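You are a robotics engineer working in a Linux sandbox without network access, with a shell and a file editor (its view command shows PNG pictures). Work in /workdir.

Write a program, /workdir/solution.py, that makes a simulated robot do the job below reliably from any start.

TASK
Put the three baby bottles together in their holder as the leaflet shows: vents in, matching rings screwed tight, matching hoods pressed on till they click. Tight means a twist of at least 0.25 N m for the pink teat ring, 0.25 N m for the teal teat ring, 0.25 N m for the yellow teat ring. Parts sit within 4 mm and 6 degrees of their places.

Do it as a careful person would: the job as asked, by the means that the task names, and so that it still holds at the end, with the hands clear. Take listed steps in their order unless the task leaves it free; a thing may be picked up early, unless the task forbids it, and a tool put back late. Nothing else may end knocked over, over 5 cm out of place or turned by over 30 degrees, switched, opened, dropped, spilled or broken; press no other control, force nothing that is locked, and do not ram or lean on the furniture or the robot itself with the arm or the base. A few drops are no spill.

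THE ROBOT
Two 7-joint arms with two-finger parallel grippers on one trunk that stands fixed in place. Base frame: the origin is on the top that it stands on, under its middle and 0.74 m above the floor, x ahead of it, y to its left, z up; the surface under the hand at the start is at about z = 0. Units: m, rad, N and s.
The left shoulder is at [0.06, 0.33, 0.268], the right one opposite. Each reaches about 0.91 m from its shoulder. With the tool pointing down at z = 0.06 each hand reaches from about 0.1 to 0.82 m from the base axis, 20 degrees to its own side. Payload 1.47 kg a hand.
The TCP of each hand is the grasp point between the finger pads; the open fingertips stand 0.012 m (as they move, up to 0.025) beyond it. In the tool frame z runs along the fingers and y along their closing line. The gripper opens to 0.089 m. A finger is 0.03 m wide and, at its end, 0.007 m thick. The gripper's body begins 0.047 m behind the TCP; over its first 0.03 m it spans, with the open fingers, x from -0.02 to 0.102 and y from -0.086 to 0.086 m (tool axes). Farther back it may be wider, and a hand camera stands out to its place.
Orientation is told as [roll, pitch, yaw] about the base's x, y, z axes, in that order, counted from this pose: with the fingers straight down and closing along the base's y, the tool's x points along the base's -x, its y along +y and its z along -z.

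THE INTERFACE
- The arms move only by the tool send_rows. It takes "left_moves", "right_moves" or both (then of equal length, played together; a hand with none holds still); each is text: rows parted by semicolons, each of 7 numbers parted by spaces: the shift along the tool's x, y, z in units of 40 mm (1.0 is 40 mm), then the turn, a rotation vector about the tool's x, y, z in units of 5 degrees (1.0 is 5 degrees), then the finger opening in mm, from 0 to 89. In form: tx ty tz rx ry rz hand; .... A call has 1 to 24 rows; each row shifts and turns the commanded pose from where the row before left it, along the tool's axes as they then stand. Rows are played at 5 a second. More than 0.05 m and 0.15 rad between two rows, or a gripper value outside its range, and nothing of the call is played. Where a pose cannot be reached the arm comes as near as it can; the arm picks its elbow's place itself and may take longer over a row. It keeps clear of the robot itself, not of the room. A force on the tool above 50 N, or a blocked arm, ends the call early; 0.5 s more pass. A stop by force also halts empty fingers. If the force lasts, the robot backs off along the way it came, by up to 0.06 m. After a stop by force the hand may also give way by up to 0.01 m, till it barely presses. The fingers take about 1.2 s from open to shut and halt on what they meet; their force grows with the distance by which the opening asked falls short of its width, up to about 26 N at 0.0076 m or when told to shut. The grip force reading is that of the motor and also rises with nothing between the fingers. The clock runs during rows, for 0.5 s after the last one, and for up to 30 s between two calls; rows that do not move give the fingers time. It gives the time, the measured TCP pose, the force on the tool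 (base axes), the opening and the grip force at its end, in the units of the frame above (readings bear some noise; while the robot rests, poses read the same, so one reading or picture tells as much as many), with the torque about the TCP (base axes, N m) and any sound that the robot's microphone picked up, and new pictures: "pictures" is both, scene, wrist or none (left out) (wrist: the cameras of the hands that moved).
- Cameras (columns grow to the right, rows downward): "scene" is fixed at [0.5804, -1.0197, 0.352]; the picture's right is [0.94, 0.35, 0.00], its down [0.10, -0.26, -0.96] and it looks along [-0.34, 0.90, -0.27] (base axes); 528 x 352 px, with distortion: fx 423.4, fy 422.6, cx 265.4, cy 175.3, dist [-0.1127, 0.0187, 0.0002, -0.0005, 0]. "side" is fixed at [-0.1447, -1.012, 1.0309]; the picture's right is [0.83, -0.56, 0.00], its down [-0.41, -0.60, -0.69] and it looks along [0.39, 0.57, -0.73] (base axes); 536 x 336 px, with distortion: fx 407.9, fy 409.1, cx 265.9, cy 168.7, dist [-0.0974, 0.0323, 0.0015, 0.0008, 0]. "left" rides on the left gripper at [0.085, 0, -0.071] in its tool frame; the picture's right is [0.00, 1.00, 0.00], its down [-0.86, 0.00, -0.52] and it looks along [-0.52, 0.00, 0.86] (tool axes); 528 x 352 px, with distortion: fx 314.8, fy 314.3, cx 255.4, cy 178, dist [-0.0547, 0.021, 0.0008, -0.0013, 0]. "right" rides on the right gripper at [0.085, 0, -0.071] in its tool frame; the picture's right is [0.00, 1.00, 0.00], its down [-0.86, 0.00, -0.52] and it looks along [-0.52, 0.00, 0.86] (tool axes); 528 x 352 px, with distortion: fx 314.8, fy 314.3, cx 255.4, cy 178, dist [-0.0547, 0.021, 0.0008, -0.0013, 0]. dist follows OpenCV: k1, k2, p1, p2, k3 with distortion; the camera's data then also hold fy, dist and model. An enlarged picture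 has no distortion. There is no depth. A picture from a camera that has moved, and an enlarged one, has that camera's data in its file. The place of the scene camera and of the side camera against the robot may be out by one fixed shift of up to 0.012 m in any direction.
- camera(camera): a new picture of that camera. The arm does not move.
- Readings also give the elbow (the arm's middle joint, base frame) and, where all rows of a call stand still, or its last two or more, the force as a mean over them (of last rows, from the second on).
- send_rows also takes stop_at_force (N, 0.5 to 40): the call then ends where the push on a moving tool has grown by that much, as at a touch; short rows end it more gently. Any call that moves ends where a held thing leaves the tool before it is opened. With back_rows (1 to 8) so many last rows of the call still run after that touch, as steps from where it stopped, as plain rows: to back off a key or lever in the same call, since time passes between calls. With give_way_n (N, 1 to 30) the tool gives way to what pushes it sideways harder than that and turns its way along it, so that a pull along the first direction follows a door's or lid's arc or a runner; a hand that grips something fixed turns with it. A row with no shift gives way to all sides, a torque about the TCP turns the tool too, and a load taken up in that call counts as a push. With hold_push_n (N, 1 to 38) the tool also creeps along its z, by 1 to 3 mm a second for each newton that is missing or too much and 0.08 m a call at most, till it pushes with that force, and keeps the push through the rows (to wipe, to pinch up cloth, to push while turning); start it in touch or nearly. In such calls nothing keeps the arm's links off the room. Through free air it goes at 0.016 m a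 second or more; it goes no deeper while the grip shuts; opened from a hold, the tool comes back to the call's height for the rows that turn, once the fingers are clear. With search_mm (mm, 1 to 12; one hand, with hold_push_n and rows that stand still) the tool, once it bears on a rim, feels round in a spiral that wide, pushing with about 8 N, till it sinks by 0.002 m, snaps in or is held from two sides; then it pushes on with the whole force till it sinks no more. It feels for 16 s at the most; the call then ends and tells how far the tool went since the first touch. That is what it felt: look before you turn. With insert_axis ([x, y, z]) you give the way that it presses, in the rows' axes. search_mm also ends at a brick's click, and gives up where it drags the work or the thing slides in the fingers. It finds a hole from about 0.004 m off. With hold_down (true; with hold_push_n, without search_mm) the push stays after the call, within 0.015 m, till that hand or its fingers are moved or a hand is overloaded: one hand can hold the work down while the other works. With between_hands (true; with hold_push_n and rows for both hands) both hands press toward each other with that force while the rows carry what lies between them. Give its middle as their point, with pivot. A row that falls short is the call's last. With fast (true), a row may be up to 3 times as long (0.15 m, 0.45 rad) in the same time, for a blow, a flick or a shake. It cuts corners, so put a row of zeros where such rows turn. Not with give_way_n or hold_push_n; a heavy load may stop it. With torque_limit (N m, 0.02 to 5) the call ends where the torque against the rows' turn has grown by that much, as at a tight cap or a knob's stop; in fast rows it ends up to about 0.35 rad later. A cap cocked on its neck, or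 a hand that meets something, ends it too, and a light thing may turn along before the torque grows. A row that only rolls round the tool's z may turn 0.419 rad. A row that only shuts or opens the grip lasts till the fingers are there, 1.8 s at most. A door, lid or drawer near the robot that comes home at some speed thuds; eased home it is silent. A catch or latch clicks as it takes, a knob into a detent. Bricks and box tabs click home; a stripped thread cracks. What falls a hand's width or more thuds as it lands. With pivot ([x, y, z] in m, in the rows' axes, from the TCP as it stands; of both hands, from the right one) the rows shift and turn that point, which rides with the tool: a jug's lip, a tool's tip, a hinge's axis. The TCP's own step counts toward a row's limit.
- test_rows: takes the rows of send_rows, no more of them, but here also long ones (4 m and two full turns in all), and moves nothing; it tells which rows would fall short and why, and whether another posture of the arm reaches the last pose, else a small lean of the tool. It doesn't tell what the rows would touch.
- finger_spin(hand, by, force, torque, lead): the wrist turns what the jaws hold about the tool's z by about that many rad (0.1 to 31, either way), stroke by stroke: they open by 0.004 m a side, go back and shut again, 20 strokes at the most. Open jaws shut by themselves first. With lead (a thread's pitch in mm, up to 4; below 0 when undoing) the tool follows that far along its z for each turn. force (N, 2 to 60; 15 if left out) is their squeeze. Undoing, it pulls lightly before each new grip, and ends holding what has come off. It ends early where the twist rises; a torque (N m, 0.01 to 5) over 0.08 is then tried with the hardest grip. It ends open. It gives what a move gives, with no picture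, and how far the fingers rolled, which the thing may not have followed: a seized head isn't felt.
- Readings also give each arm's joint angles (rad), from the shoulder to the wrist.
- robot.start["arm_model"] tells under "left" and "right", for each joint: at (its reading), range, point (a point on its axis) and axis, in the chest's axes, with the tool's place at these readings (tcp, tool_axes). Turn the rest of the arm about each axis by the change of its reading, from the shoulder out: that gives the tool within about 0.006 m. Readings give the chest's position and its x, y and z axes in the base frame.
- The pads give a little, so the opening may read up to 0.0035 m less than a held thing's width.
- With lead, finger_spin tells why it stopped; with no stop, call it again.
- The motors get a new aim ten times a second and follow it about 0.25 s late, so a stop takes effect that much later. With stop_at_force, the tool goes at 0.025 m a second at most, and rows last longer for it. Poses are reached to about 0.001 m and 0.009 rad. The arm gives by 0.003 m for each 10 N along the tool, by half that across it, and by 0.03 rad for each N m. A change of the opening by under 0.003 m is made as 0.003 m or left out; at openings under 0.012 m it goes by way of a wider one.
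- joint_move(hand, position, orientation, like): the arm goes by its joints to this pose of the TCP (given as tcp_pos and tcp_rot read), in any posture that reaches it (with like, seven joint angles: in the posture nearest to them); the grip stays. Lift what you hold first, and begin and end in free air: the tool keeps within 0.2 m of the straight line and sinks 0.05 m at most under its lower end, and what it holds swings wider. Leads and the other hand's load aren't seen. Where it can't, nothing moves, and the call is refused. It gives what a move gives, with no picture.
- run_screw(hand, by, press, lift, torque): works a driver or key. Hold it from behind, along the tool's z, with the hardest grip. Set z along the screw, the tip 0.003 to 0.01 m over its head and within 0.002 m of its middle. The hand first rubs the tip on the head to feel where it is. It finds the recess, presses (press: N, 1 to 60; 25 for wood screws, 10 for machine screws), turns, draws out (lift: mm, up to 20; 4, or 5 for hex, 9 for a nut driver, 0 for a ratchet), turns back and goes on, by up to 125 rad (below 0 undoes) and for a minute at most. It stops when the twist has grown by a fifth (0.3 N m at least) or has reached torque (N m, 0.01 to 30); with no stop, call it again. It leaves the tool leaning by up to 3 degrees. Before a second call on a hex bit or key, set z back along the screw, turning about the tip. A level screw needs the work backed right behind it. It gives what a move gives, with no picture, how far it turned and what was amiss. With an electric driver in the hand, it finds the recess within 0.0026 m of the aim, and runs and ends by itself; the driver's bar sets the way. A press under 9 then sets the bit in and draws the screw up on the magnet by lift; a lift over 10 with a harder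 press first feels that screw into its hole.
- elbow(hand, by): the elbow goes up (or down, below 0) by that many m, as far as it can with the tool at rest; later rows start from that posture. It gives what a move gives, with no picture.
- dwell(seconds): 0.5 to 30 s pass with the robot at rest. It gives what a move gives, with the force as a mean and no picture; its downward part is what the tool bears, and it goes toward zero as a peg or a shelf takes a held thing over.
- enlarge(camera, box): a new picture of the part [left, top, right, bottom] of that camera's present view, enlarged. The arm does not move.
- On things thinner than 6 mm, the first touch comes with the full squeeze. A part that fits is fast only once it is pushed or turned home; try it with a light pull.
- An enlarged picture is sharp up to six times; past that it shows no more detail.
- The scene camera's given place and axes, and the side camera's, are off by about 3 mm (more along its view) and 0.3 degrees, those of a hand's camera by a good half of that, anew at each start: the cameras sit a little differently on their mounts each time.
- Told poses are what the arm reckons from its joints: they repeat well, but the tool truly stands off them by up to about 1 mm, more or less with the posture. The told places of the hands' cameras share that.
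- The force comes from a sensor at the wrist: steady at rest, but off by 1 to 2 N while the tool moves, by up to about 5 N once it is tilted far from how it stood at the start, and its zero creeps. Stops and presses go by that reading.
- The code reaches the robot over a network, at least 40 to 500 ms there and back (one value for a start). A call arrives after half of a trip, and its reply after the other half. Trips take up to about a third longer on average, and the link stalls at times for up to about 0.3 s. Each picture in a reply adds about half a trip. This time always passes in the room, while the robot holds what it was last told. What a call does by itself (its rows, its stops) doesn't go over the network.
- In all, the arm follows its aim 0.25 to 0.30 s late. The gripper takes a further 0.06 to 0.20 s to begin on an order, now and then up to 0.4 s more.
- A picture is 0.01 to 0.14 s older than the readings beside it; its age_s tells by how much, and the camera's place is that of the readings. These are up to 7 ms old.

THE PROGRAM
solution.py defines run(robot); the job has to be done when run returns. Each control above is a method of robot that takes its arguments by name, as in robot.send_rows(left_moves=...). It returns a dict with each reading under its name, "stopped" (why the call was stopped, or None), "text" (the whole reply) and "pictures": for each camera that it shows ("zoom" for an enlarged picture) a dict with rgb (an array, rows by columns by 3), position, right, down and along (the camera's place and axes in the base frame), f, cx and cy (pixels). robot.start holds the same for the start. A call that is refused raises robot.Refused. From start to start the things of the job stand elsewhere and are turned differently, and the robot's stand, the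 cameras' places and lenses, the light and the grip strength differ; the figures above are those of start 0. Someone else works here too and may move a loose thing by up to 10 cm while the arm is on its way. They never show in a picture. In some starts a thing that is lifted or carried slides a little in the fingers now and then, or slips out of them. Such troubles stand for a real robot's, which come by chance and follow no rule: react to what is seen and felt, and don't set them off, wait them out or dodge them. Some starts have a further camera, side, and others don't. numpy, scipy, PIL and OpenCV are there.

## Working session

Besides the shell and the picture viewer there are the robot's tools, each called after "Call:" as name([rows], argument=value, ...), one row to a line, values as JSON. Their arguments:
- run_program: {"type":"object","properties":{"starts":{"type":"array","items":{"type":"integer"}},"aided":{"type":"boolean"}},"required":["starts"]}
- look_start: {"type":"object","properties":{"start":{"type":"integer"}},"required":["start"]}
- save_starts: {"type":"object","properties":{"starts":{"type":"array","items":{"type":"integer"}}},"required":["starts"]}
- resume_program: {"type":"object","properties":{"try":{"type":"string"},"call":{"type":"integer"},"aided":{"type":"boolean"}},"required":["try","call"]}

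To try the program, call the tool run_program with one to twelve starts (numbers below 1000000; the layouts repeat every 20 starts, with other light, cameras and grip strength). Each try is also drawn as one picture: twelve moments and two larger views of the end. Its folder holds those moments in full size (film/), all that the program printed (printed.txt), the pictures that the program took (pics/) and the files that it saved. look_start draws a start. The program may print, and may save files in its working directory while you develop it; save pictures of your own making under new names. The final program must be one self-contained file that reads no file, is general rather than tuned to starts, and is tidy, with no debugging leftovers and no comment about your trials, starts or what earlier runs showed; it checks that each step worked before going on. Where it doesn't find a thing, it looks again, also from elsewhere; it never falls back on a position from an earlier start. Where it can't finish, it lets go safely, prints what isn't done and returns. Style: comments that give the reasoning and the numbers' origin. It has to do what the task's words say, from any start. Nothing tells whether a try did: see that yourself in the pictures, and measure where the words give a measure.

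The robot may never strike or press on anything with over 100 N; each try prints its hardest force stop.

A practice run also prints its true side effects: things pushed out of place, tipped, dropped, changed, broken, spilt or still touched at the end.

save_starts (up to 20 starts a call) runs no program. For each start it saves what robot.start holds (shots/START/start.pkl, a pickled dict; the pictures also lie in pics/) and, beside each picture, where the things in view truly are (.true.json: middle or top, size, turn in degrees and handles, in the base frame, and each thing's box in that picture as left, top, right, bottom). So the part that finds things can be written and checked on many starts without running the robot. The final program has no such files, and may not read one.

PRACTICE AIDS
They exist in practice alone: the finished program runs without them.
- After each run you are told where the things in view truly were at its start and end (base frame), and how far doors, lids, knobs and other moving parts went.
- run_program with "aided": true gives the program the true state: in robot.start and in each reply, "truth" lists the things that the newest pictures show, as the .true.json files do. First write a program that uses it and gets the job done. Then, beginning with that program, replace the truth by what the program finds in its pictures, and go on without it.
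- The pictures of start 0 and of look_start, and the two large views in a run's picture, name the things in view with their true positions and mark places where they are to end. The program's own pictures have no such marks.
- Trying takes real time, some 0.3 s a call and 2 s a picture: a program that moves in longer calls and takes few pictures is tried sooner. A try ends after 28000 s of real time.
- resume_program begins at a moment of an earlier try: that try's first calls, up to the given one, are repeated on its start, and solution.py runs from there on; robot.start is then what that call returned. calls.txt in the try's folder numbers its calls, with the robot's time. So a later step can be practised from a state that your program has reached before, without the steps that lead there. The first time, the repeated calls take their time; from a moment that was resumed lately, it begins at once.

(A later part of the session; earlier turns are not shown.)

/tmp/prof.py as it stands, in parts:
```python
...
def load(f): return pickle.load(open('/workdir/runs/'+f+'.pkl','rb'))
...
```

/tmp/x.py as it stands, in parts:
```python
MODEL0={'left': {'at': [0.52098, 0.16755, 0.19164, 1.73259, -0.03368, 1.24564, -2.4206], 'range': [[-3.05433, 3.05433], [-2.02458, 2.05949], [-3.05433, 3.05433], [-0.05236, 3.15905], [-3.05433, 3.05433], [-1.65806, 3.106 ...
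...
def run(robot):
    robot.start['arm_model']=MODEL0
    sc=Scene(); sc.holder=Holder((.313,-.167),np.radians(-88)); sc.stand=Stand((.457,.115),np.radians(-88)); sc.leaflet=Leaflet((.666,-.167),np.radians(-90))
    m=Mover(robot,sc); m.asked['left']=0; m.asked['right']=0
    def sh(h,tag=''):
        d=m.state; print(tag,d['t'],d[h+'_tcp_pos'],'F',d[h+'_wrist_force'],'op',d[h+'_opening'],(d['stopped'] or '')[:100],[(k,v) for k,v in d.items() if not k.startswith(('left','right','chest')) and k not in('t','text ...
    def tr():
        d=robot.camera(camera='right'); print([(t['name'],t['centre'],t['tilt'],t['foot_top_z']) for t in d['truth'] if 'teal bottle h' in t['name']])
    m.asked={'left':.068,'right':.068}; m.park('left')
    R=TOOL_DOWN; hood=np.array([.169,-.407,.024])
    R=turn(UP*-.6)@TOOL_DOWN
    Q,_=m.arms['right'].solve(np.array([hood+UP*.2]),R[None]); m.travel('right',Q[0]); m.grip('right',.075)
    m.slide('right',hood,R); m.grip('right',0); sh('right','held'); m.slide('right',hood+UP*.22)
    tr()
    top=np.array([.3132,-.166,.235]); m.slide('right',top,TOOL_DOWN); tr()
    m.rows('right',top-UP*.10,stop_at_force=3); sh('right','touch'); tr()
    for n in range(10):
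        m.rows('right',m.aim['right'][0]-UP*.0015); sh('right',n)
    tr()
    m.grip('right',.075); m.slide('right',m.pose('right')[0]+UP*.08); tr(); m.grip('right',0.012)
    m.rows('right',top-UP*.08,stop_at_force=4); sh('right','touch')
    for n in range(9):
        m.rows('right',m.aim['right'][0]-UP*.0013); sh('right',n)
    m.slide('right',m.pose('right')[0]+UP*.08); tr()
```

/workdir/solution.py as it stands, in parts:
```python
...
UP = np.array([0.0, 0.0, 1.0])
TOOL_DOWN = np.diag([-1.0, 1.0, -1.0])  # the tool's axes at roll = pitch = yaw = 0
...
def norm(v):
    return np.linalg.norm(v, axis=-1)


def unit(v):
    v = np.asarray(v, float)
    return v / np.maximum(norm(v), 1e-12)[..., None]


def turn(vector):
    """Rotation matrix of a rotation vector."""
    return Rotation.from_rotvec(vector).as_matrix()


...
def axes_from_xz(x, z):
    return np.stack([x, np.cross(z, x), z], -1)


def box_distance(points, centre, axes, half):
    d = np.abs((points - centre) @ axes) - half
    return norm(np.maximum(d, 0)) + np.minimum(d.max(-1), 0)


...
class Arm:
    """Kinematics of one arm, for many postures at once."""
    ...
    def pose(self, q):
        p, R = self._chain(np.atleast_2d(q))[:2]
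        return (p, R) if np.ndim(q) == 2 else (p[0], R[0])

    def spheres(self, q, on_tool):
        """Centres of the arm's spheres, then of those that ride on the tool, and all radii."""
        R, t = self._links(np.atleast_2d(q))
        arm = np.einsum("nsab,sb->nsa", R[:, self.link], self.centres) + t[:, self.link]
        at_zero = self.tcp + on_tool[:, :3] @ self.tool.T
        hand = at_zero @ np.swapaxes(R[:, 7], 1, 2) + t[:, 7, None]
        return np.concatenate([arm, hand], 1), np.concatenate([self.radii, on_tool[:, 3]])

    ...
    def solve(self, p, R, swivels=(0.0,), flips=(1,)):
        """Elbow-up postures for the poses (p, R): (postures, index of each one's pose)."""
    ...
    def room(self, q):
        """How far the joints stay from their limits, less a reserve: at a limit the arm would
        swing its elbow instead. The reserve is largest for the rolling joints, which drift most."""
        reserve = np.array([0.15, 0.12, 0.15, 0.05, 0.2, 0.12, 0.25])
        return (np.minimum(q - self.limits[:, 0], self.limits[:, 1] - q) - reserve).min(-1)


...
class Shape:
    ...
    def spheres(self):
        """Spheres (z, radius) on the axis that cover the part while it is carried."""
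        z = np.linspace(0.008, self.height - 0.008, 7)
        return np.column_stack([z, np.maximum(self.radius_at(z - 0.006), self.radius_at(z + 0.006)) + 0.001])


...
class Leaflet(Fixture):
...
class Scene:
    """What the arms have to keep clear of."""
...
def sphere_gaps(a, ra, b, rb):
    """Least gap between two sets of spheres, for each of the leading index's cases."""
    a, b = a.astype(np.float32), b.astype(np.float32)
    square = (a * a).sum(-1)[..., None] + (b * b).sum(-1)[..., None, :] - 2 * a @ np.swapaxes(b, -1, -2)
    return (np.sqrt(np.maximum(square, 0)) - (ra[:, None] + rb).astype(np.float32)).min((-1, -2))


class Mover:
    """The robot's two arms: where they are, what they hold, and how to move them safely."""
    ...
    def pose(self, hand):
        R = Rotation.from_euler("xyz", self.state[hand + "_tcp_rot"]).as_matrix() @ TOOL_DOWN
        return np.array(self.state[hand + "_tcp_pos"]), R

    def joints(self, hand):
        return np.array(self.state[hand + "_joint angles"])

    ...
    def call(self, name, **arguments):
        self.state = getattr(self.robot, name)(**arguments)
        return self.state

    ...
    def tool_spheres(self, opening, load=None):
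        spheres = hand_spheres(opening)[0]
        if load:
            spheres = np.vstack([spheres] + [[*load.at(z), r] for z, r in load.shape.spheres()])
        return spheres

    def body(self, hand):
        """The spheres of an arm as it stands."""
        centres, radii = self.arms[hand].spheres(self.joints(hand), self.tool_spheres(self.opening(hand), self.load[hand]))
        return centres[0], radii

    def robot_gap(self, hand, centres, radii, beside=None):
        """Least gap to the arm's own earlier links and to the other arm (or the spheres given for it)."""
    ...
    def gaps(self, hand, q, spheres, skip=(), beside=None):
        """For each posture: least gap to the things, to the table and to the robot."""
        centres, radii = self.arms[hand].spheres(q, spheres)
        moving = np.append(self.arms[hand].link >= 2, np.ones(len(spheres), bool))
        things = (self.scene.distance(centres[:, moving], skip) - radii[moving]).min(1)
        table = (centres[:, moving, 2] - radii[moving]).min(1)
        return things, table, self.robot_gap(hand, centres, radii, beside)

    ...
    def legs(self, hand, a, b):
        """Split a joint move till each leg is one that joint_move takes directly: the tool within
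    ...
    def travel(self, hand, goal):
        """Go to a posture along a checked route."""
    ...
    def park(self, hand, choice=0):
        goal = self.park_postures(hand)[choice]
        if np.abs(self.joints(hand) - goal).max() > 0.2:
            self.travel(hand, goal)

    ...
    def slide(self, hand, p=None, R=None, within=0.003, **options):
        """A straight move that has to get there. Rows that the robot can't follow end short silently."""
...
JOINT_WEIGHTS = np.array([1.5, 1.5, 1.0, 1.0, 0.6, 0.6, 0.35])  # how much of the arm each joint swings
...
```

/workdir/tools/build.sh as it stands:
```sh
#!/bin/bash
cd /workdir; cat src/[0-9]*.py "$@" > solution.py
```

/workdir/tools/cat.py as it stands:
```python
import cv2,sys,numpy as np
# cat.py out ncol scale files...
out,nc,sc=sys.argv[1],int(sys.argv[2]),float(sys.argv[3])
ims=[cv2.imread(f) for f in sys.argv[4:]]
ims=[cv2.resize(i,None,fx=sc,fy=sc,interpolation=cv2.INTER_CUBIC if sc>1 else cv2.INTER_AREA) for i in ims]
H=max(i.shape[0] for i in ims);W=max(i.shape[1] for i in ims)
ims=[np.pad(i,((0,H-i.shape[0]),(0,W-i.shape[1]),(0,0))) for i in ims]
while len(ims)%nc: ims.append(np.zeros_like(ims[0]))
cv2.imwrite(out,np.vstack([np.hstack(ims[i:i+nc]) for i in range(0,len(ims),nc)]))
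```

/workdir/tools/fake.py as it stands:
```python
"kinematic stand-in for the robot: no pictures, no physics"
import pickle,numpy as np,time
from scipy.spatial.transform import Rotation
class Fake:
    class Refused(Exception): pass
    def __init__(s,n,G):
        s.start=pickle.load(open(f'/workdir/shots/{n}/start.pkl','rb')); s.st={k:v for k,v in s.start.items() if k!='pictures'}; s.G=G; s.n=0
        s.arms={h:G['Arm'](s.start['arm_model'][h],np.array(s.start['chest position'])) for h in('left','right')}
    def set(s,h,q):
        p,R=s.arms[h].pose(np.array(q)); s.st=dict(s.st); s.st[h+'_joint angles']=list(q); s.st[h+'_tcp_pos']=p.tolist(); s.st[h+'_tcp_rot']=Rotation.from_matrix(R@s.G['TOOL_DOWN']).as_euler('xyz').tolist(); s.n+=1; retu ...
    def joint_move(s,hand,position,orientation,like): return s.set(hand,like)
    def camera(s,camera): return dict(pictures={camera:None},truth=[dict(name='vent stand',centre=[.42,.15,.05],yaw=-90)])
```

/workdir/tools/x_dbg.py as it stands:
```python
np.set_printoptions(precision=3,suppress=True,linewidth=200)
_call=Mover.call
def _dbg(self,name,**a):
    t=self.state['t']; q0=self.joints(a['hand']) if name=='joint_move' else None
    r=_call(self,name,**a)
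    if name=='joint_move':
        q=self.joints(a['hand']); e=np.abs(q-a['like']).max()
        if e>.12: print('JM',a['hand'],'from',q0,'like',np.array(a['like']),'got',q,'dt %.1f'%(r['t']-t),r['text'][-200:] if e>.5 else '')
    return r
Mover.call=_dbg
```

Call:
resume_program(try="018_start0", call=145, aided=true)

```text
start 0: the program crashed; ended at 200 s after 4 calls; force stops 0; side effects: none; picture: runs/020_start0/film.png
truly, at the start (base frame, m): bottle holder middle [0.313, -0.167, 0.016], turned -88.0 degrees; pink bottle middle [0.358, 0.124, 0.059], turned 72.0 degrees; vent tube middle [0.555, 0.246, 0.013], turned -32.0 degrees; teal bottle middle [0.243, 0.066, 0.059], turned 41.0 degrees; vent tube middle [0.43, -0.093, 0.013], turned 143.0 degrees; yellow bottle middle [0.165, -0.072, 0.059], turned 65.0 degrees; vent tube middle [0.517, -0.163, 0.013], turned -169.0 degrees; pink teat ring middle [0.076, -0.432, 0.031], turned -81.0 degrees; pink bottle hood middle [0.411, -0.531, 0.026], turned 150.0 degrees; teal teat ring middle [0.446, -0.421, 0.031], turned 90.0 degrees; teal bottle hood middle [0.169, -0.407, 0.026], turned -88.0 degrees; yellow teat ring middle [0.133, -0.169, 0.031], turned -109.0 degrees; yellow bottle hood middle [0.25, -0.503, 0.026], turned 56.0 degrees; vent stand middle [0.457, 0.115, 0.052], turned -88.0 degrees; leaflet middle [0.666, -0.167, 0.133], turned -90.0 degrees
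truly, at the end (base frame, m): bottle holder middle [0.313, -0.167, 0.016], turned -88.0 degrees; pink bottle middle [0.358, 0.124, 0.059], turned 72.0 degrees; vent tube middle [0.555, 0.246, 0.013], turned -32.0 degrees; teal bottle middle [0.312, -0.166, 0.067], turned 34.0 degrees; vent tube middle [0.43, -0.093, 0.013], turned 143.0 degrees; yellow bottle middle [0.316, -0.253, 0.067], turned 65.0 degrees; vent tube middle [0.315, -0.253, 0.084], turned -5.0 degrees; pink teat ring middle [0.076, -0.432, 0.031], turned -81.0 degrees; pink bottle hood middle [0.411, -0.531, 0.026], turned 150.0 degrees; teal teat ring middle [0.312, -0.166, 0.144], turned -11.0 degrees; teal bottle hood middle [0.169, -0.407, 0.026], turned -88.0 degrees; yellow teat ring middle [0.133, -0.169, 0.031], turned -109.0 degrees; yellow bottle hood middle [0.25, -0.503, 0.026], turned 56.0 degrees; leaflet middle [0.666, -0.167, 0.133], turned -90.0 degrees; vent stand middle [0.457, 0.115, 0.052], turned -88.0 degrees
JM left from [ 1.384 -0.021  0.188  2.011 -1.107  0.991 -0.937] like [ 1.895 -0.941 -0.007  2.181 -1.222  1.078 -1.423] got [ 0.487 -0.794  0.447  1.613 -2.967 -0.806  0.789] dt 3.3 oint angles: [0.503, -0.6, 0.045, 2.267, 0.03, 1.471, 0.559]
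right_elbow: [-0.048, -0.387, 0.5391]
chest position: [-0.0, 0.0001, 0.268]
chest axes: [[1.0, 0.0, 0.0], [0.0, 1.0, 0.0], [0.0, 0.0, 1.0]]
Traceback (most recent call last):
  File "solution.py", line 641, in run
    Q,_=m.arms['right'].solve(np.array([hood+UP*.2]),R[None]); m.travel('right',Q[0]); m.grip('right',.075)
                                                                                ~^^^
IndexError: index 0 is out of bounds for axis 0 with size 0
```

```bash
cd /workdir && cat > /tmp/t.py <<'E'
import sys,time; sys.path.insert(0,'tools'); sys.path.insert(0,'.')
import solution as S, numpy as np
from solution import *
from fake import Fake
np.set_printoptions(precision=3,suppress=True,linewidth=200)
f=Fake(0,vars(S))
sc=Scene(); sc.leaflet=Leaflet((.666,-.167),np.radians(-90))
m=Mover(f,sc)
m.state=f.set('right',[0.503, -0.6, 0.045, 2.267, 0.03, 1.471, 0.559])
a=np.array([1.384,-0.021,0.188,2.011,-1.107,0.991,-0.937])
for b in ([1.895,-0.941,-0.007,2.181,-1.222,1.078,-1.423],[ 0.487,-0.794,0.447,1.613,-2.967,-0.806,0.789]):
  line=a+(np.array(b)-a)*np.linspace(0,1,11)[:,None]
  for g in m.gaps('left',line,m.tool_spheres(.068)): print(g)
  print(m.arms['left'].pose(line)[0].T)
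print(m.arms['left'].limits.T)
E
python3 /tmp/t.py; grep -n "JM\|joint_move" runs/020_start0/calls.txt | tail -4; python3 tools/cat.py out/o.png 4 0.75 runs/020_start0/film/*.png
```

```text
[0.094 0.077 0.055 0.038 0.031 0.03  0.039 0.061 0.092 0.094 0.094]
[0.213 0.213 0.213 0.213 0.213 0.213 0.213 0.213 0.213 0.213 0.213]
[0.025 0.051 0.046 0.053 0.056 0.061 0.08  0.108 0.139 0.165 0.19 ]
[[ 0.207  0.191  0.176  0.162  0.15   0.14   0.133  0.129  0.127  0.129  0.134]
 [-0.212 -0.203 -0.191 -0.174 -0.155 -0.132 -0.107 -0.081 -0.053 -0.025  0.004]
 [ 0.346  0.389  0.431  0.471  0.509  0.543  0.575  0.603  0.628  0.65   0.668]]
[0.094 0.094 0.094 0.094 0.094 0.094 0.094 0.094 0.094 0.094 0.094]
[0.213 0.213 0.213 0.213 0.213 0.213 0.213 0.213 0.213 0.213 0.213]
[ 0.025  0.033 -0.024 -0.016  0.015  0.044  0.072  0.098  0.121  0.145  0.151]
[[ 0.207  0.215  0.209  0.192  0.166  0.139  0.118  0.108  0.109  0.12   0.134]
 [-0.212 -0.24  -0.247 -0.237 -0.217 -0.192 -0.163 -0.132 -0.096 -0.051  0.003]
 [ 0.346  0.438  0.527  0.602  0.658  0.691  0.703  0.7    0.688  0.675  0.667]]
[[-3.054 -2.025 -3.054 -0.052 -3.054 -1.658 -3.054]
 [ 3.054  2.059  3.054  3.159  3.054  3.107  3.054]]
146:146 189.4 s joint_move
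147:147 192.7 s joint_move
148:148 197.4 s joint_move
149:149 199.9 s joint_move
```

View /workdir/out/o.png

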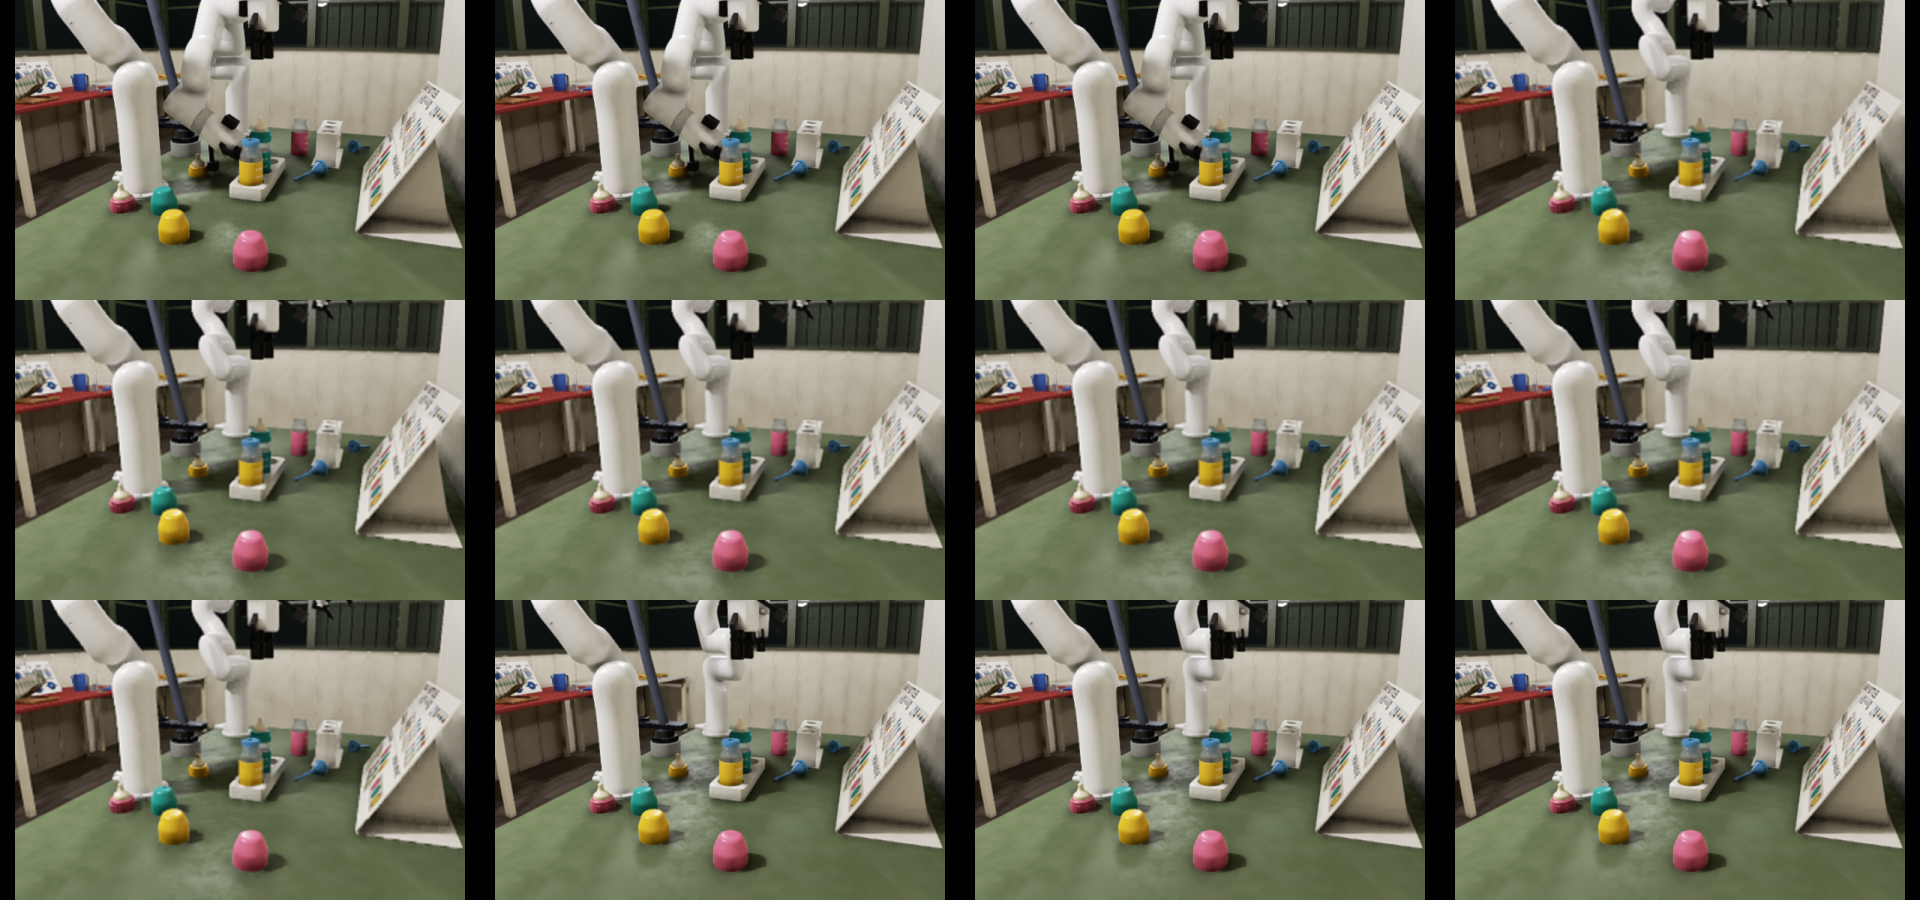

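```bash
cd /workdir
python3 - <<'E'
s=open('tools/x_hood.py').read()
s=s.replace("m.park('left')\n","pass\n").replace("R=turn(UP*-.6)@TOOL_DOWN","R=turn(UP*1.3)@TOOL_DOWN").replace("m.slide('right',top,TOOL_DOWN)","m.slide('right',top,turn(UP*2.2)@TOOL_DOWN)")
open('tools/x_hood.py','w').write(s)
E
cat tools/x_model0.py tools/x_dbg.py tools/x_hood.py > /tmp/x.py; tools/build.sh /tmp/x.py; python3 - <<'E'
from solution import *
A=Arm(MODEL0['right'],np.array([0,0,.268]))
print(A.solve(np.array([[.169,-.407,.224],[.169,-.407,.024]]),np.array([turn(UP*1.3)@TOOL_DOWN]*2)),A.solve(np.array([[.313,-.166,.224]]),np.array([turn(UP*2.2)@TOOL_DOWN])))
print(A.solve(np.array([[.169,-.407,.224]]*12),np.array([turn(UP*a)@TOOL_DOWN for a in np.arange(12)*.52])))
E
```

```text
(array([[-0.615, -1.394, -0.   ,  2.9  ,  0.   ,  1.636,  1.227]]), array([0])) (array([[ 0.575, -0.587, -0.   ,  2.582,  0.   ,  1.147,  1.517]]), array([0]))
(array([[-0.615, -1.395, -0.   ,  2.9  ,  0.   ,  1.636,  2.526],
       [-0.615, -1.394, -0.   ,  2.9  ,  0.   ,  1.636,  2.006],
       [-0.615, -1.394, -0.   ,  2.9  ,  0.   ,  1.636,  1.486],
       [-0.615, -1.394, -0.   ,  2.9  ,  0.   ,  1.636,  0.967],
       [-0.615, -1.394, -0.   ,  2.9  ,  0.   ,  1.636,  0.447],
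       [-0.615, -1.394,  0.   ,  2.9  ,  0.   ,  1.636, -0.073],
       [-0.615, -1.394,  0.   ,  2.9  ,  0.   ,  1.636, -0.593],
       [-0.614, -1.395,  0.   ,  2.9  ,  0.   ,  1.636, -1.113],
       [-0.615, -1.395,  0.   ,  2.9  ,  0.   ,  1.636, -1.633],
       [-0.615, -1.395, -0.   ,  2.9  ,  0.   ,  1.636, -2.153],
       [-0.615, -1.395, -0.   ,  2.9  ,  0.   ,  1.636, -2.673]]), array([ 0,  1,  2,  3,  4,  5,  6,  7,  8,  9, 10]))
```

```bash
cd /workdir && python3 - <<'E'
s=open('tools/x_hood.py').read()
s=s.replace("R=turn(UP*1.3)@TOOL_DOWN","rad=unit((hood-[.06,-.33,0])*[1,1,0]); z=-UP*np.cos(.55)-rad*np.sin(.55); R=axes_from_xz(unit(rad-z*(z@rad)),z)")
s=s.replace("np.array([hood+UP*.2])","np.array([hood+UP*.15])").replace("m.slide('right',top,turn(UP*2.2)@TOOL_DOWN)","m.slide('right',top,turn(UP*1.2)@R)")
s=s.replace("m.slide('right',m.pose('right')[0]+UP*.08); tr(); m.grip","m.slide('right',m.pose('right')[0]+UP*.1); m.slide('right',R=turn(UP*3.4)@TOOL_DOWN); tr(); m.grip")
open('tools/x_hood.py','w').write(s)
E
cat tools/x_model0.py tools/x_dbg.py tools/x_hood.py > /tmp/x.py; tools/build.sh /tmp/x.py; python3 - <<'E'
from solution import *
A=Arm(MODEL0['right'],np.array([0,0,.268])); hood=np.array([.169,-.407,.024])
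rad=unit((hood-[.06,-.33,0])*[1,1,0]); z=-UP*np.cos(.55)-rad*np.sin(.55); R=axes_from_xz(unit(rad-z*(z@rad)),z)
print(A.solve(np.array([hood,hood+UP*.15]),np.array([R]*2)),A.solve(np.array([[.313,-.166,.224]]),np.array([turn(UP*1.2)@R])))
E
```

```text
(array([[-0.615, -0.171,  0.   ,  2.944,  0.   ,  0.919,  0.   ],
       [-0.615, -0.653, -0.   ,  2.76 ,  0.   ,  1.584,  0.   ]]), array([0, 1])) (array([[ 0.578, -0.089, -0.   ,  2.142, -0.003,  1.638, -0.006]]), array([0]))
```

Call:
resume_program(try="020_start0", call=149, aided=true)

```text
start 0: the program ran to its end; ended at 242 s after 38 calls; force stops 0; side effects: none; picture: runs/021_start0/film.png
truly, at the start (base frame, m): bottle holder middle [0.313, -0.167, 0.016], turned -88.0 degrees; pink bottle middle [0.358, 0.124, 0.059], turned 72.0 degrees; vent tube middle [0.555, 0.246, 0.013], turned -32.0 degrees; teal bottle middle [0.243, 0.066, 0.059], turned 41.0 degrees; vent tube middle [0.43, -0.093, 0.013], turned 143.0 degrees; yellow bottle middle [0.165, -0.072, 0.059], turned 65.0 degrees; vent tube middle [0.517, -0.163, 0.013], turned -169.0 degrees; pink teat ring middle [0.076, -0.432, 0.031], turned -81.0 degrees; pink bottle hood middle [0.411, -0.531, 0.026], turned 150.0 degrees; teal teat ring middle [0.446, -0.421, 0.031], turned 90.0 degrees; teal bottle hood middle [0.169, -0.407, 0.026], turned -88.0 degrees; yellow teat ring middle [0.133, -0.169, 0.031], turned -109.0 degrees; yellow bottle hood middle [0.25, -0.503, 0.026], turned 56.0 degrees; vent stand middle [0.457, 0.115, 0.052], turned -88.0 degrees; leaflet middle [0.666, -0.167, 0.133], turned -90.0 degrees
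truly, at the end (base frame, m): bottle holder middle [0.313, -0.167, 0.016], turned -88.0 degrees; pink bottle middle [0.358, 0.124, 0.059], turned 72.0 degrees; vent tube middle [0.555, 0.246, 0.013], turned -32.0 degrees; teal bottle middle [0.314, -0.166, 0.067], turned 34.0 degrees; vent tube middle [0.43, -0.093, 0.013], turned 143.0 degrees; yellow bottle middle [0.316, -0.253, 0.067], turned 65.0 degrees; vent tube middle [0.316, -0.253, 0.084], turned -5.0 degrees; pink teat ring middle [0.076, -0.432, 0.031], turned -81.0 degrees; pink bottle hood middle [0.411, -0.531, 0.026], turned 150.0 degrees; teal teat ring middle [0.314, -0.166, 0.144], turned -11.0 degrees; teal bottle hood middle [0.314, -0.166, 0.155], turned -21.0 degrees; yellow teat ring middle [0.133, -0.169, 0.031], turned -109.0 degrees; yellow bottle hood middle [0.246, -0.515, 0.026], turned 53.0 degrees; vent stand middle [0.457, 0.115, 0.052], turned -88.0 degrees; leaflet middle [0.666, -0.167, 0.133], turned -90.0 degrees
held 206.9 [0.1703, -0.4081, 0.0269] F [-0.1, -1.9, 10.8] op 0.0525  []
[('teal bottle hood', [0.167, -0.406, 0.242], 1, [0.216, 0.268])]
[('teal bottle hood', [0.312, -0.166, 0.233], 0, [0.208, 0.259])]
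touch 215.6 [0.3131, -0.1658, 0.1569] F [0.3, -0.2, 1.2] op 0.0573 stopped in row 3 (right hand): the force on the tool changed by as much as was asked; the commanded  [('stopped in row 3 (right hand)', "the force on the tool changed by as much as was asked; the commanded pose now lies on the row's line, as far along as the tool got")]
[('teal bottle hood', [0.312, -0.166, 0.156], 0, [0.13, 0.181])]
0 216.4 [0.3133, -0.1657, 0.1568] F [-0.8, -0.9, 5.7] op 0.0573  []
1 217.2 [0.3142, -0.1653, 0.1566] F [-1.6, -1.2, 9.5] op 0.0573  []
2 218.0 [0.3143, -0.1652, 0.1565] F [-1.0, -1.0, 11.6] op 0.0573  []
3 218.8 [0.3145, -0.1646, 0.1565] F [-2.0, -1.6, 17.1] op 0.0573  []
4 219.6 [0.3147, -0.1649, 0.1563] F [-2.5, -0.9, 19.8] op 0.0573  []
5 220.4 [0.3147, -0.1649, 0.1553] F [-3.4, -2.5, 24.5] op 0.0573  [('heard', 'snap')]
6 221.2 [0.3149, -0.165, 0.1553] F [-4.2, -1.8, 26.2] op 0.0573  []
7 221.9 [0.3154, -0.1642, 0.1539] F [-3.7, -2.8, 27.1] op 0.0573  []
8 222.7 [0.3153, -0.1646, 0.1532] F [-3.6, -2.1, 28.9] op 0.0573  []
9 223.5 [0.3159, -0.1646, 0.151] F [-2.9, -1.8, 28.4] op 0.0573  []
[('teal bottle hood', [0.314, -0.165, 0.154], 0, [0.129, 0.18])]
[('teal bottle hood', [0.313, -0.166, 0.155], 0, [0.129, 0.18])]
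touch 233.1 [0.3147, -0.1654, 0.2055] F [-0.1, -0.6, 0.5] op 0.0122 stopped in row 2 (right hand): the force on the tool changed by as much as was asked; the commanded  [('stopped in row 2 (right hand)', "the force on the tool changed by as much as was asked; the commanded pose now lies on the row's line, as far along as the tool got")]
0 233.9 [0.315, -0.1653, 0.2054] F [-0.1, -0.5, 2.4] op 0.0122  []
1 234.7 [0.3157, -0.1649, 0.2054] F [-1.2, -0.7, 6.8] op 0.0122  []
2 235.5 [0.3153, -0.1649, 0.2053] F [-1.0, -0.8, 8.1] op 0.0122  []
3 236.3 [0.3154, -0.1647, 0.2053] F [-1.2, -1.2, 10.0] op 0.0122  []
4 237.1 [0.3156, -0.1645, 0.2053] F [-1.6, -1.4, 12.1] op 0.0122  []
5 237.8 [0.3167, -0.1646, 0.2055] F [-2.8, -1.3, 16.4] op 0.0122  []
6 238.6 [0.3164, -0.1642, 0.2055] F [-2.6, -2.2, 17.8] op 0.0122  []
7 239.4 [0.3168, -0.1644, 0.2054] F [-3.3, -2.3, 20.4] op 0.0122  []
8 240.2 [0.3168, -0.1641, 0.2054] F [-3.5, -2.6, 22.0] op 0.0122  []
[('teal bottle hood', [0.314, -0.166, 0.155], 0, [0.129, 0.18])]
```

```bash
cd /workdir
cat > tools/x_probe.py <<'E'
import pickle
def run(robot):
    sc=Scene(); m=Mover(robot,sc); m.park('left'); m.park('right'); rng=np.random.default_rng(1); A=m.arms['left']; log=[]
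    sp=m.tool_spheres(.089)
    def G(Q):
        c,r=A.spheres(Q,sp); mv=np.append(A.link>=2,np.ones(len(sp),bool))
        d=np.min([box_distance(c,mid,turn([0,l,0]),h) for mid,h,l in Scene.MAST],0)-r; d[:,~mv]=1
        un=np.min([box_distance(c,mid,turn([0,l,0]),h) for mid,h,l in Scene.UNSEEN],0)-r
        oth=sphere_gaps(c,r,*m.body('right'))
        return d.min(1),oth,m.robot_gap('left',c,r),(c[:,mv,2]-r[mv]).min(1),un.min(1),c[np.arange(len(Q)),d.argmin(1)],d.argmin(1)
    def jm(q):
        p,R=A.pose(q)
        try: m.call('joint_move',hand='left',position=p.tolist(),like=q.tolist(),orientation=Rotation.from_matrix(R@TOOL_DOWN).as_euler('xyz').tolist())
        except robot.Refused as e: return -1
        return np.abs(m.joints('left')-q).max()
    for kind in ('mast','arm'):
        if kind=='arm':
            Q,_=m.arms['right'].solve(np.array([[.33,-.1,.3]]),(turn(UP*np.pi)@TOOL_DOWN)[None]); m.travel('right',Q[0])
        Q=np.array([.9,-.3,0,2.1,0,1.3,0])+rng.normal(size=(9000,7))*[.6,.5,.3,.5,.7,.4,1.4]; Q=Q[A.room(Q)>0]
        ma,ot,rb,tb,un,_,_=G(Q); base=(tb>.17)&(un>.03)&((rb>.04)|(ot<=rb+1e-6))
        safe=Q[base&(ma>.12)&(ot>.12)]
        g=ma if kind=='mast' else ot; o=ot if kind=='mast' else ma
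        for want in np.linspace(.004,.085,28):
            for k in np.where(base&(o>.1)&(np.abs(g-want)<.003))[0]:
                pre=safe[np.argmin(norm((safe-Q[k])*JOINT_WEIGHTS))]
                L=pre+(Q[k]-pre)*np.linspace(0,1,15)[:,None]; gg=G(L)
                if gg[0 if kind=='mast' else 1].argmin()==14 and gg[3].min()>.15 and gg[4].min()>.02 and len(m.legs('left',pre,Q[k]))==1: break
            else: continue
            try: m.travel('left',pre)
            except Trouble as e: print('travel',e); continue
            e=jm(Q[k]); log.append((kind,g[k],e,gg[5][-1],gg[6][-1],Q[k]))
            if 0<=e<.5: jm(pre)
        print(kind,' '.join('%.0f:%s'%(l[1]*1000,'R' if l[2]<0 else '%.1f'%l[2]) for l in log if l[0]==kind))
    pickle.dump(log,open('probe.pkl','wb'))
E
tools/build.sh tools/x_probe.py; python3 - <<'E'
import sys; sys.path.insert(0,'tools')
import solution as S, time
from fake import Fake
t=time.time(); S.run(Fake(0,vars(S))); print(time.time()-t)
E
rm -f probe.pkl
```

```text
mast 3:0.0 7:0.0 7:0.0 16:0.0 16:0.0 22:0.0 22:0.0 27:0.0 27:0.0 31:0.0 31:0.0 37:0.0 37:0.0 40:0.0 48:0.0 48:0.0 53:0.0 57:0.0 57:0.0 61:0.0 65:0.0 65:0.0 71:0.0 71:0.0 74:0.0 77:0.0 79:0.0 87:0.0
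arm 7:0.0 7:0.0 11:0.0 11:0.0 18:0.0 19:0.0 24:0.0 24:0.0 27:0.0 33:0.0 35:0.0 35:0.0 43:0.0 43:0.0 44:0.0 50:0.0 50:0.0 56:0.0 56:0.0 64:0.0 64:0.0 67:0.0 72:0.0 74:0.0 77:0.0 77:0.0 80:0.0 83:0.0
3.3151824474334717
```

Call:
run_program(starts=[0], aided=true)

```text
start 0: the program ran to its end; ended at 320 s after 172 calls; force stops 0; side effects: none; picture: runs/022_start0/film.png
truly, at the start (base frame, m): bottle holder middle [0.313, -0.167, 0.016], turned -88.0 degrees; pink bottle middle [0.358, 0.124, 0.059], turned 72.0 degrees; vent tube middle [0.555, 0.246, 0.013], turned -32.0 degrees; teal bottle middle [0.243, 0.066, 0.059], turned 41.0 degrees; vent tube middle [0.43, -0.093, 0.013], turned 143.0 degrees; yellow bottle middle [0.165, -0.072, 0.059], turned 65.0 degrees; vent tube middle [0.517, -0.163, 0.013], turned -169.0 degrees; pink teat ring middle [0.076, -0.432, 0.031], turned -81.0 degrees; pink bottle hood middle [0.411, -0.531, 0.026], turned 150.0 degrees; teal teat ring middle [0.446, -0.421, 0.031], turned 90.0 degrees; teal bottle hood middle [0.169, -0.407, 0.026], turned -88.0 degrees; yellow teat ring middle [0.133, -0.169, 0.031], turned -109.0 degrees; yellow bottle hood middle [0.25, -0.503, 0.026], turned 56.0 degrees; vent stand middle [0.457, 0.115, 0.052], turned -88.0 degrees; leaflet middle [0.666, -0.167, 0.133], turned -90.0 degrees
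truly, at the end (base frame, m): bottle holder middle [0.313, -0.167, 0.016], turned -88.0 degrees; pink bottle middle [0.358, 0.124, 0.059], turned 72.0 degrees; vent tube middle [0.555, 0.246, 0.013], turned -32.0 degrees; teal bottle middle [0.243, 0.066, 0.059], turned 41.0 degrees; vent tube middle [0.43, -0.093, 0.013], turned 143.0 degrees; yellow bottle middle [0.165, -0.072, 0.059], turned 65.0 degrees; vent tube middle [0.517, -0.163, 0.013], turned -169.0 degrees; pink teat ring middle [0.076, -0.432, 0.031], turned -81.0 degrees; pink bottle hood middle [0.411, -0.531, 0.026], turned 150.0 degrees; teal teat ring middle [0.446, -0.421, 0.031], turned 90.0 degrees; teal bottle hood middle [0.169, -0.407, 0.026], turned -88.0 degrees; yellow teat ring middle [0.133, -0.169, 0.031], turned -109.0 degrees; yellow bottle hood middle [0.25, -0.503, 0.026], turned 56.0 degrees; vent stand middle [0.457, 0.115, 0.052], turned -88.0 degrees; leaflet middle [0.666, -0.167, 0.133], turned -90.0 degrees
travel the left arm did not get there: None
travel the left arm did not get there: None
travel the left arm did not get there: None
mast 3:R 7:0.0 7:0.0 16:0.0 16:0.0 22:R 22:R 27:0.0 27:0.0 31:0.1 37:0.0 40:0.0 48:0.0 48:0.0 53:0.0 57:R 57:R 61:0.2 65:0.1 65:0.1 71:0.0 71:0.0 74:0.0 79:0.0 87:0.0
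travel the left arm did not get there: None
arm 6:0.0 6:0.0 11:0.0 11:0.0 22:0.1 22:0.1 23:0.0 25:0.0 32:0.0 32:0.0 39:0.0 42:0.0 42:0.0 44:0.0 49:0.0 54:0.0 54:0.0 60:0.0 63:0.0 63:0.0 65:0.1 72:0.0 74:0.0 77:0.0 77:0.0 79:0.0 87:0.0
```

```bash
cd /workdir && cat > /tmp/t.py <<'E'
import sys,time,pickle; sys.path.insert(0,'tools'); sys.path.insert(0,'.')
import solution as S, numpy as np
from solution import *
from fake import Fake
np.set_printoptions(precision=3,suppress=True,linewidth=200)
m=Mover(Fake(0,vars(S)),Scene())
seen=set()
for k,g,e,c,i,q in pickle.load(open('runs/022_start0/probe.pkl','rb')):
    if k=='mast' and g not in seen: seen.add(g); print('%.3f %5.2f'%(g,e),c,i,m.arms['left'].pose(q)[0], q if e<0 else '')
E
python3 /tmp/t.py; python3 tools/cat.py out/o.png 2 1.4 shots/0/pics/000_side.png shots/3/pics/000_side.png shots/7/pics/000_scene.png shots/12/pics/000_scene.png 2>&1 | tail -1; ls shots/*/pics/000_side.png | head -4
```

```text
0.003 -1.00 [-0.124 -0.037  0.682] 83 [-0.175 -0.063  0.657] [ 1.696 -0.206 -0.001  1.38   0.863  1.525  0.597]
0.007  0.00 [-0.042 -0.005  0.382] 51 [-0.009 -0.001  0.344] 
0.016  0.00 [-0.017  0.006  0.336] 79 [ 0.056 -0.065  0.302] 
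0.022 -1.00 [-0.146 -0.061  0.793] 97 [-0.2  -0.17  0.76] [ 2.06  -0.077 -0.137  1.236  0.603  0.847  0.939]
0.027  0.02 [-0.089 -0.005  0.708] 98 [0.023 0.01  0.659] 
0.031  0.05 [-0.161  0.098  0.69 ] 29 [-0.199  0.135  0.451] 
0.037  0.03 [0.036 0.006 0.265] 98 [0.043 0.125 0.229] 
0.040  0.05 [-0.065 -0.012  0.621] 65 [-0.023 -0.086  0.633] 
0.048  0.02 [ 0.031 -0.036  0.252] 48 [0.058 0.005 0.238] 
0.053  0.00 [0.009 0.036 0.356] 51 [0.059 0.031 0.354] 
0.057 -1.00 [-0.087  0.002  0.819] 98 [ 0.001 -0.027  0.737] [ 1.67  -0.591  0.193  1.566 -0.43   1.203 -0.483]
0.061  0.16 [ 0.105 -0.028  0.202] 98 [ 0.048 -0.124  0.255] 
0.065  0.12 [ 0.051 -0.054  0.215] 32 [ 0.061 -0.083  0.254] 
0.071  0.02 [-0.017  0.006  0.701] 27 [0.078 0.017 0.461] 
0.074  0.04 [0.033 0.03  0.354] 32 [ 0.037 -0.005  0.39 ] 
0.079  0.02 [0.028 0.009 0.57 ] 29 [0.193 0.007 0.389] 
0.087  0.04 [0.068 0.014 0.339] 98 [0.147 0.094 0.286] 
shots/0/pics/000_side.png
shots/1/pics/000_side.png
shots/10/pics/000_side.png
shots/11/pics/000_side.png
```

```bash
cd /workdir && python3 tools/cat.py out/o.png 3 1.0 shots/{0,1,10,11,12,13}/pics/000_side.png 2>&1 | tail -1; ls shots/*/pics/000_side.png | wc -l
```

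```text
20
```

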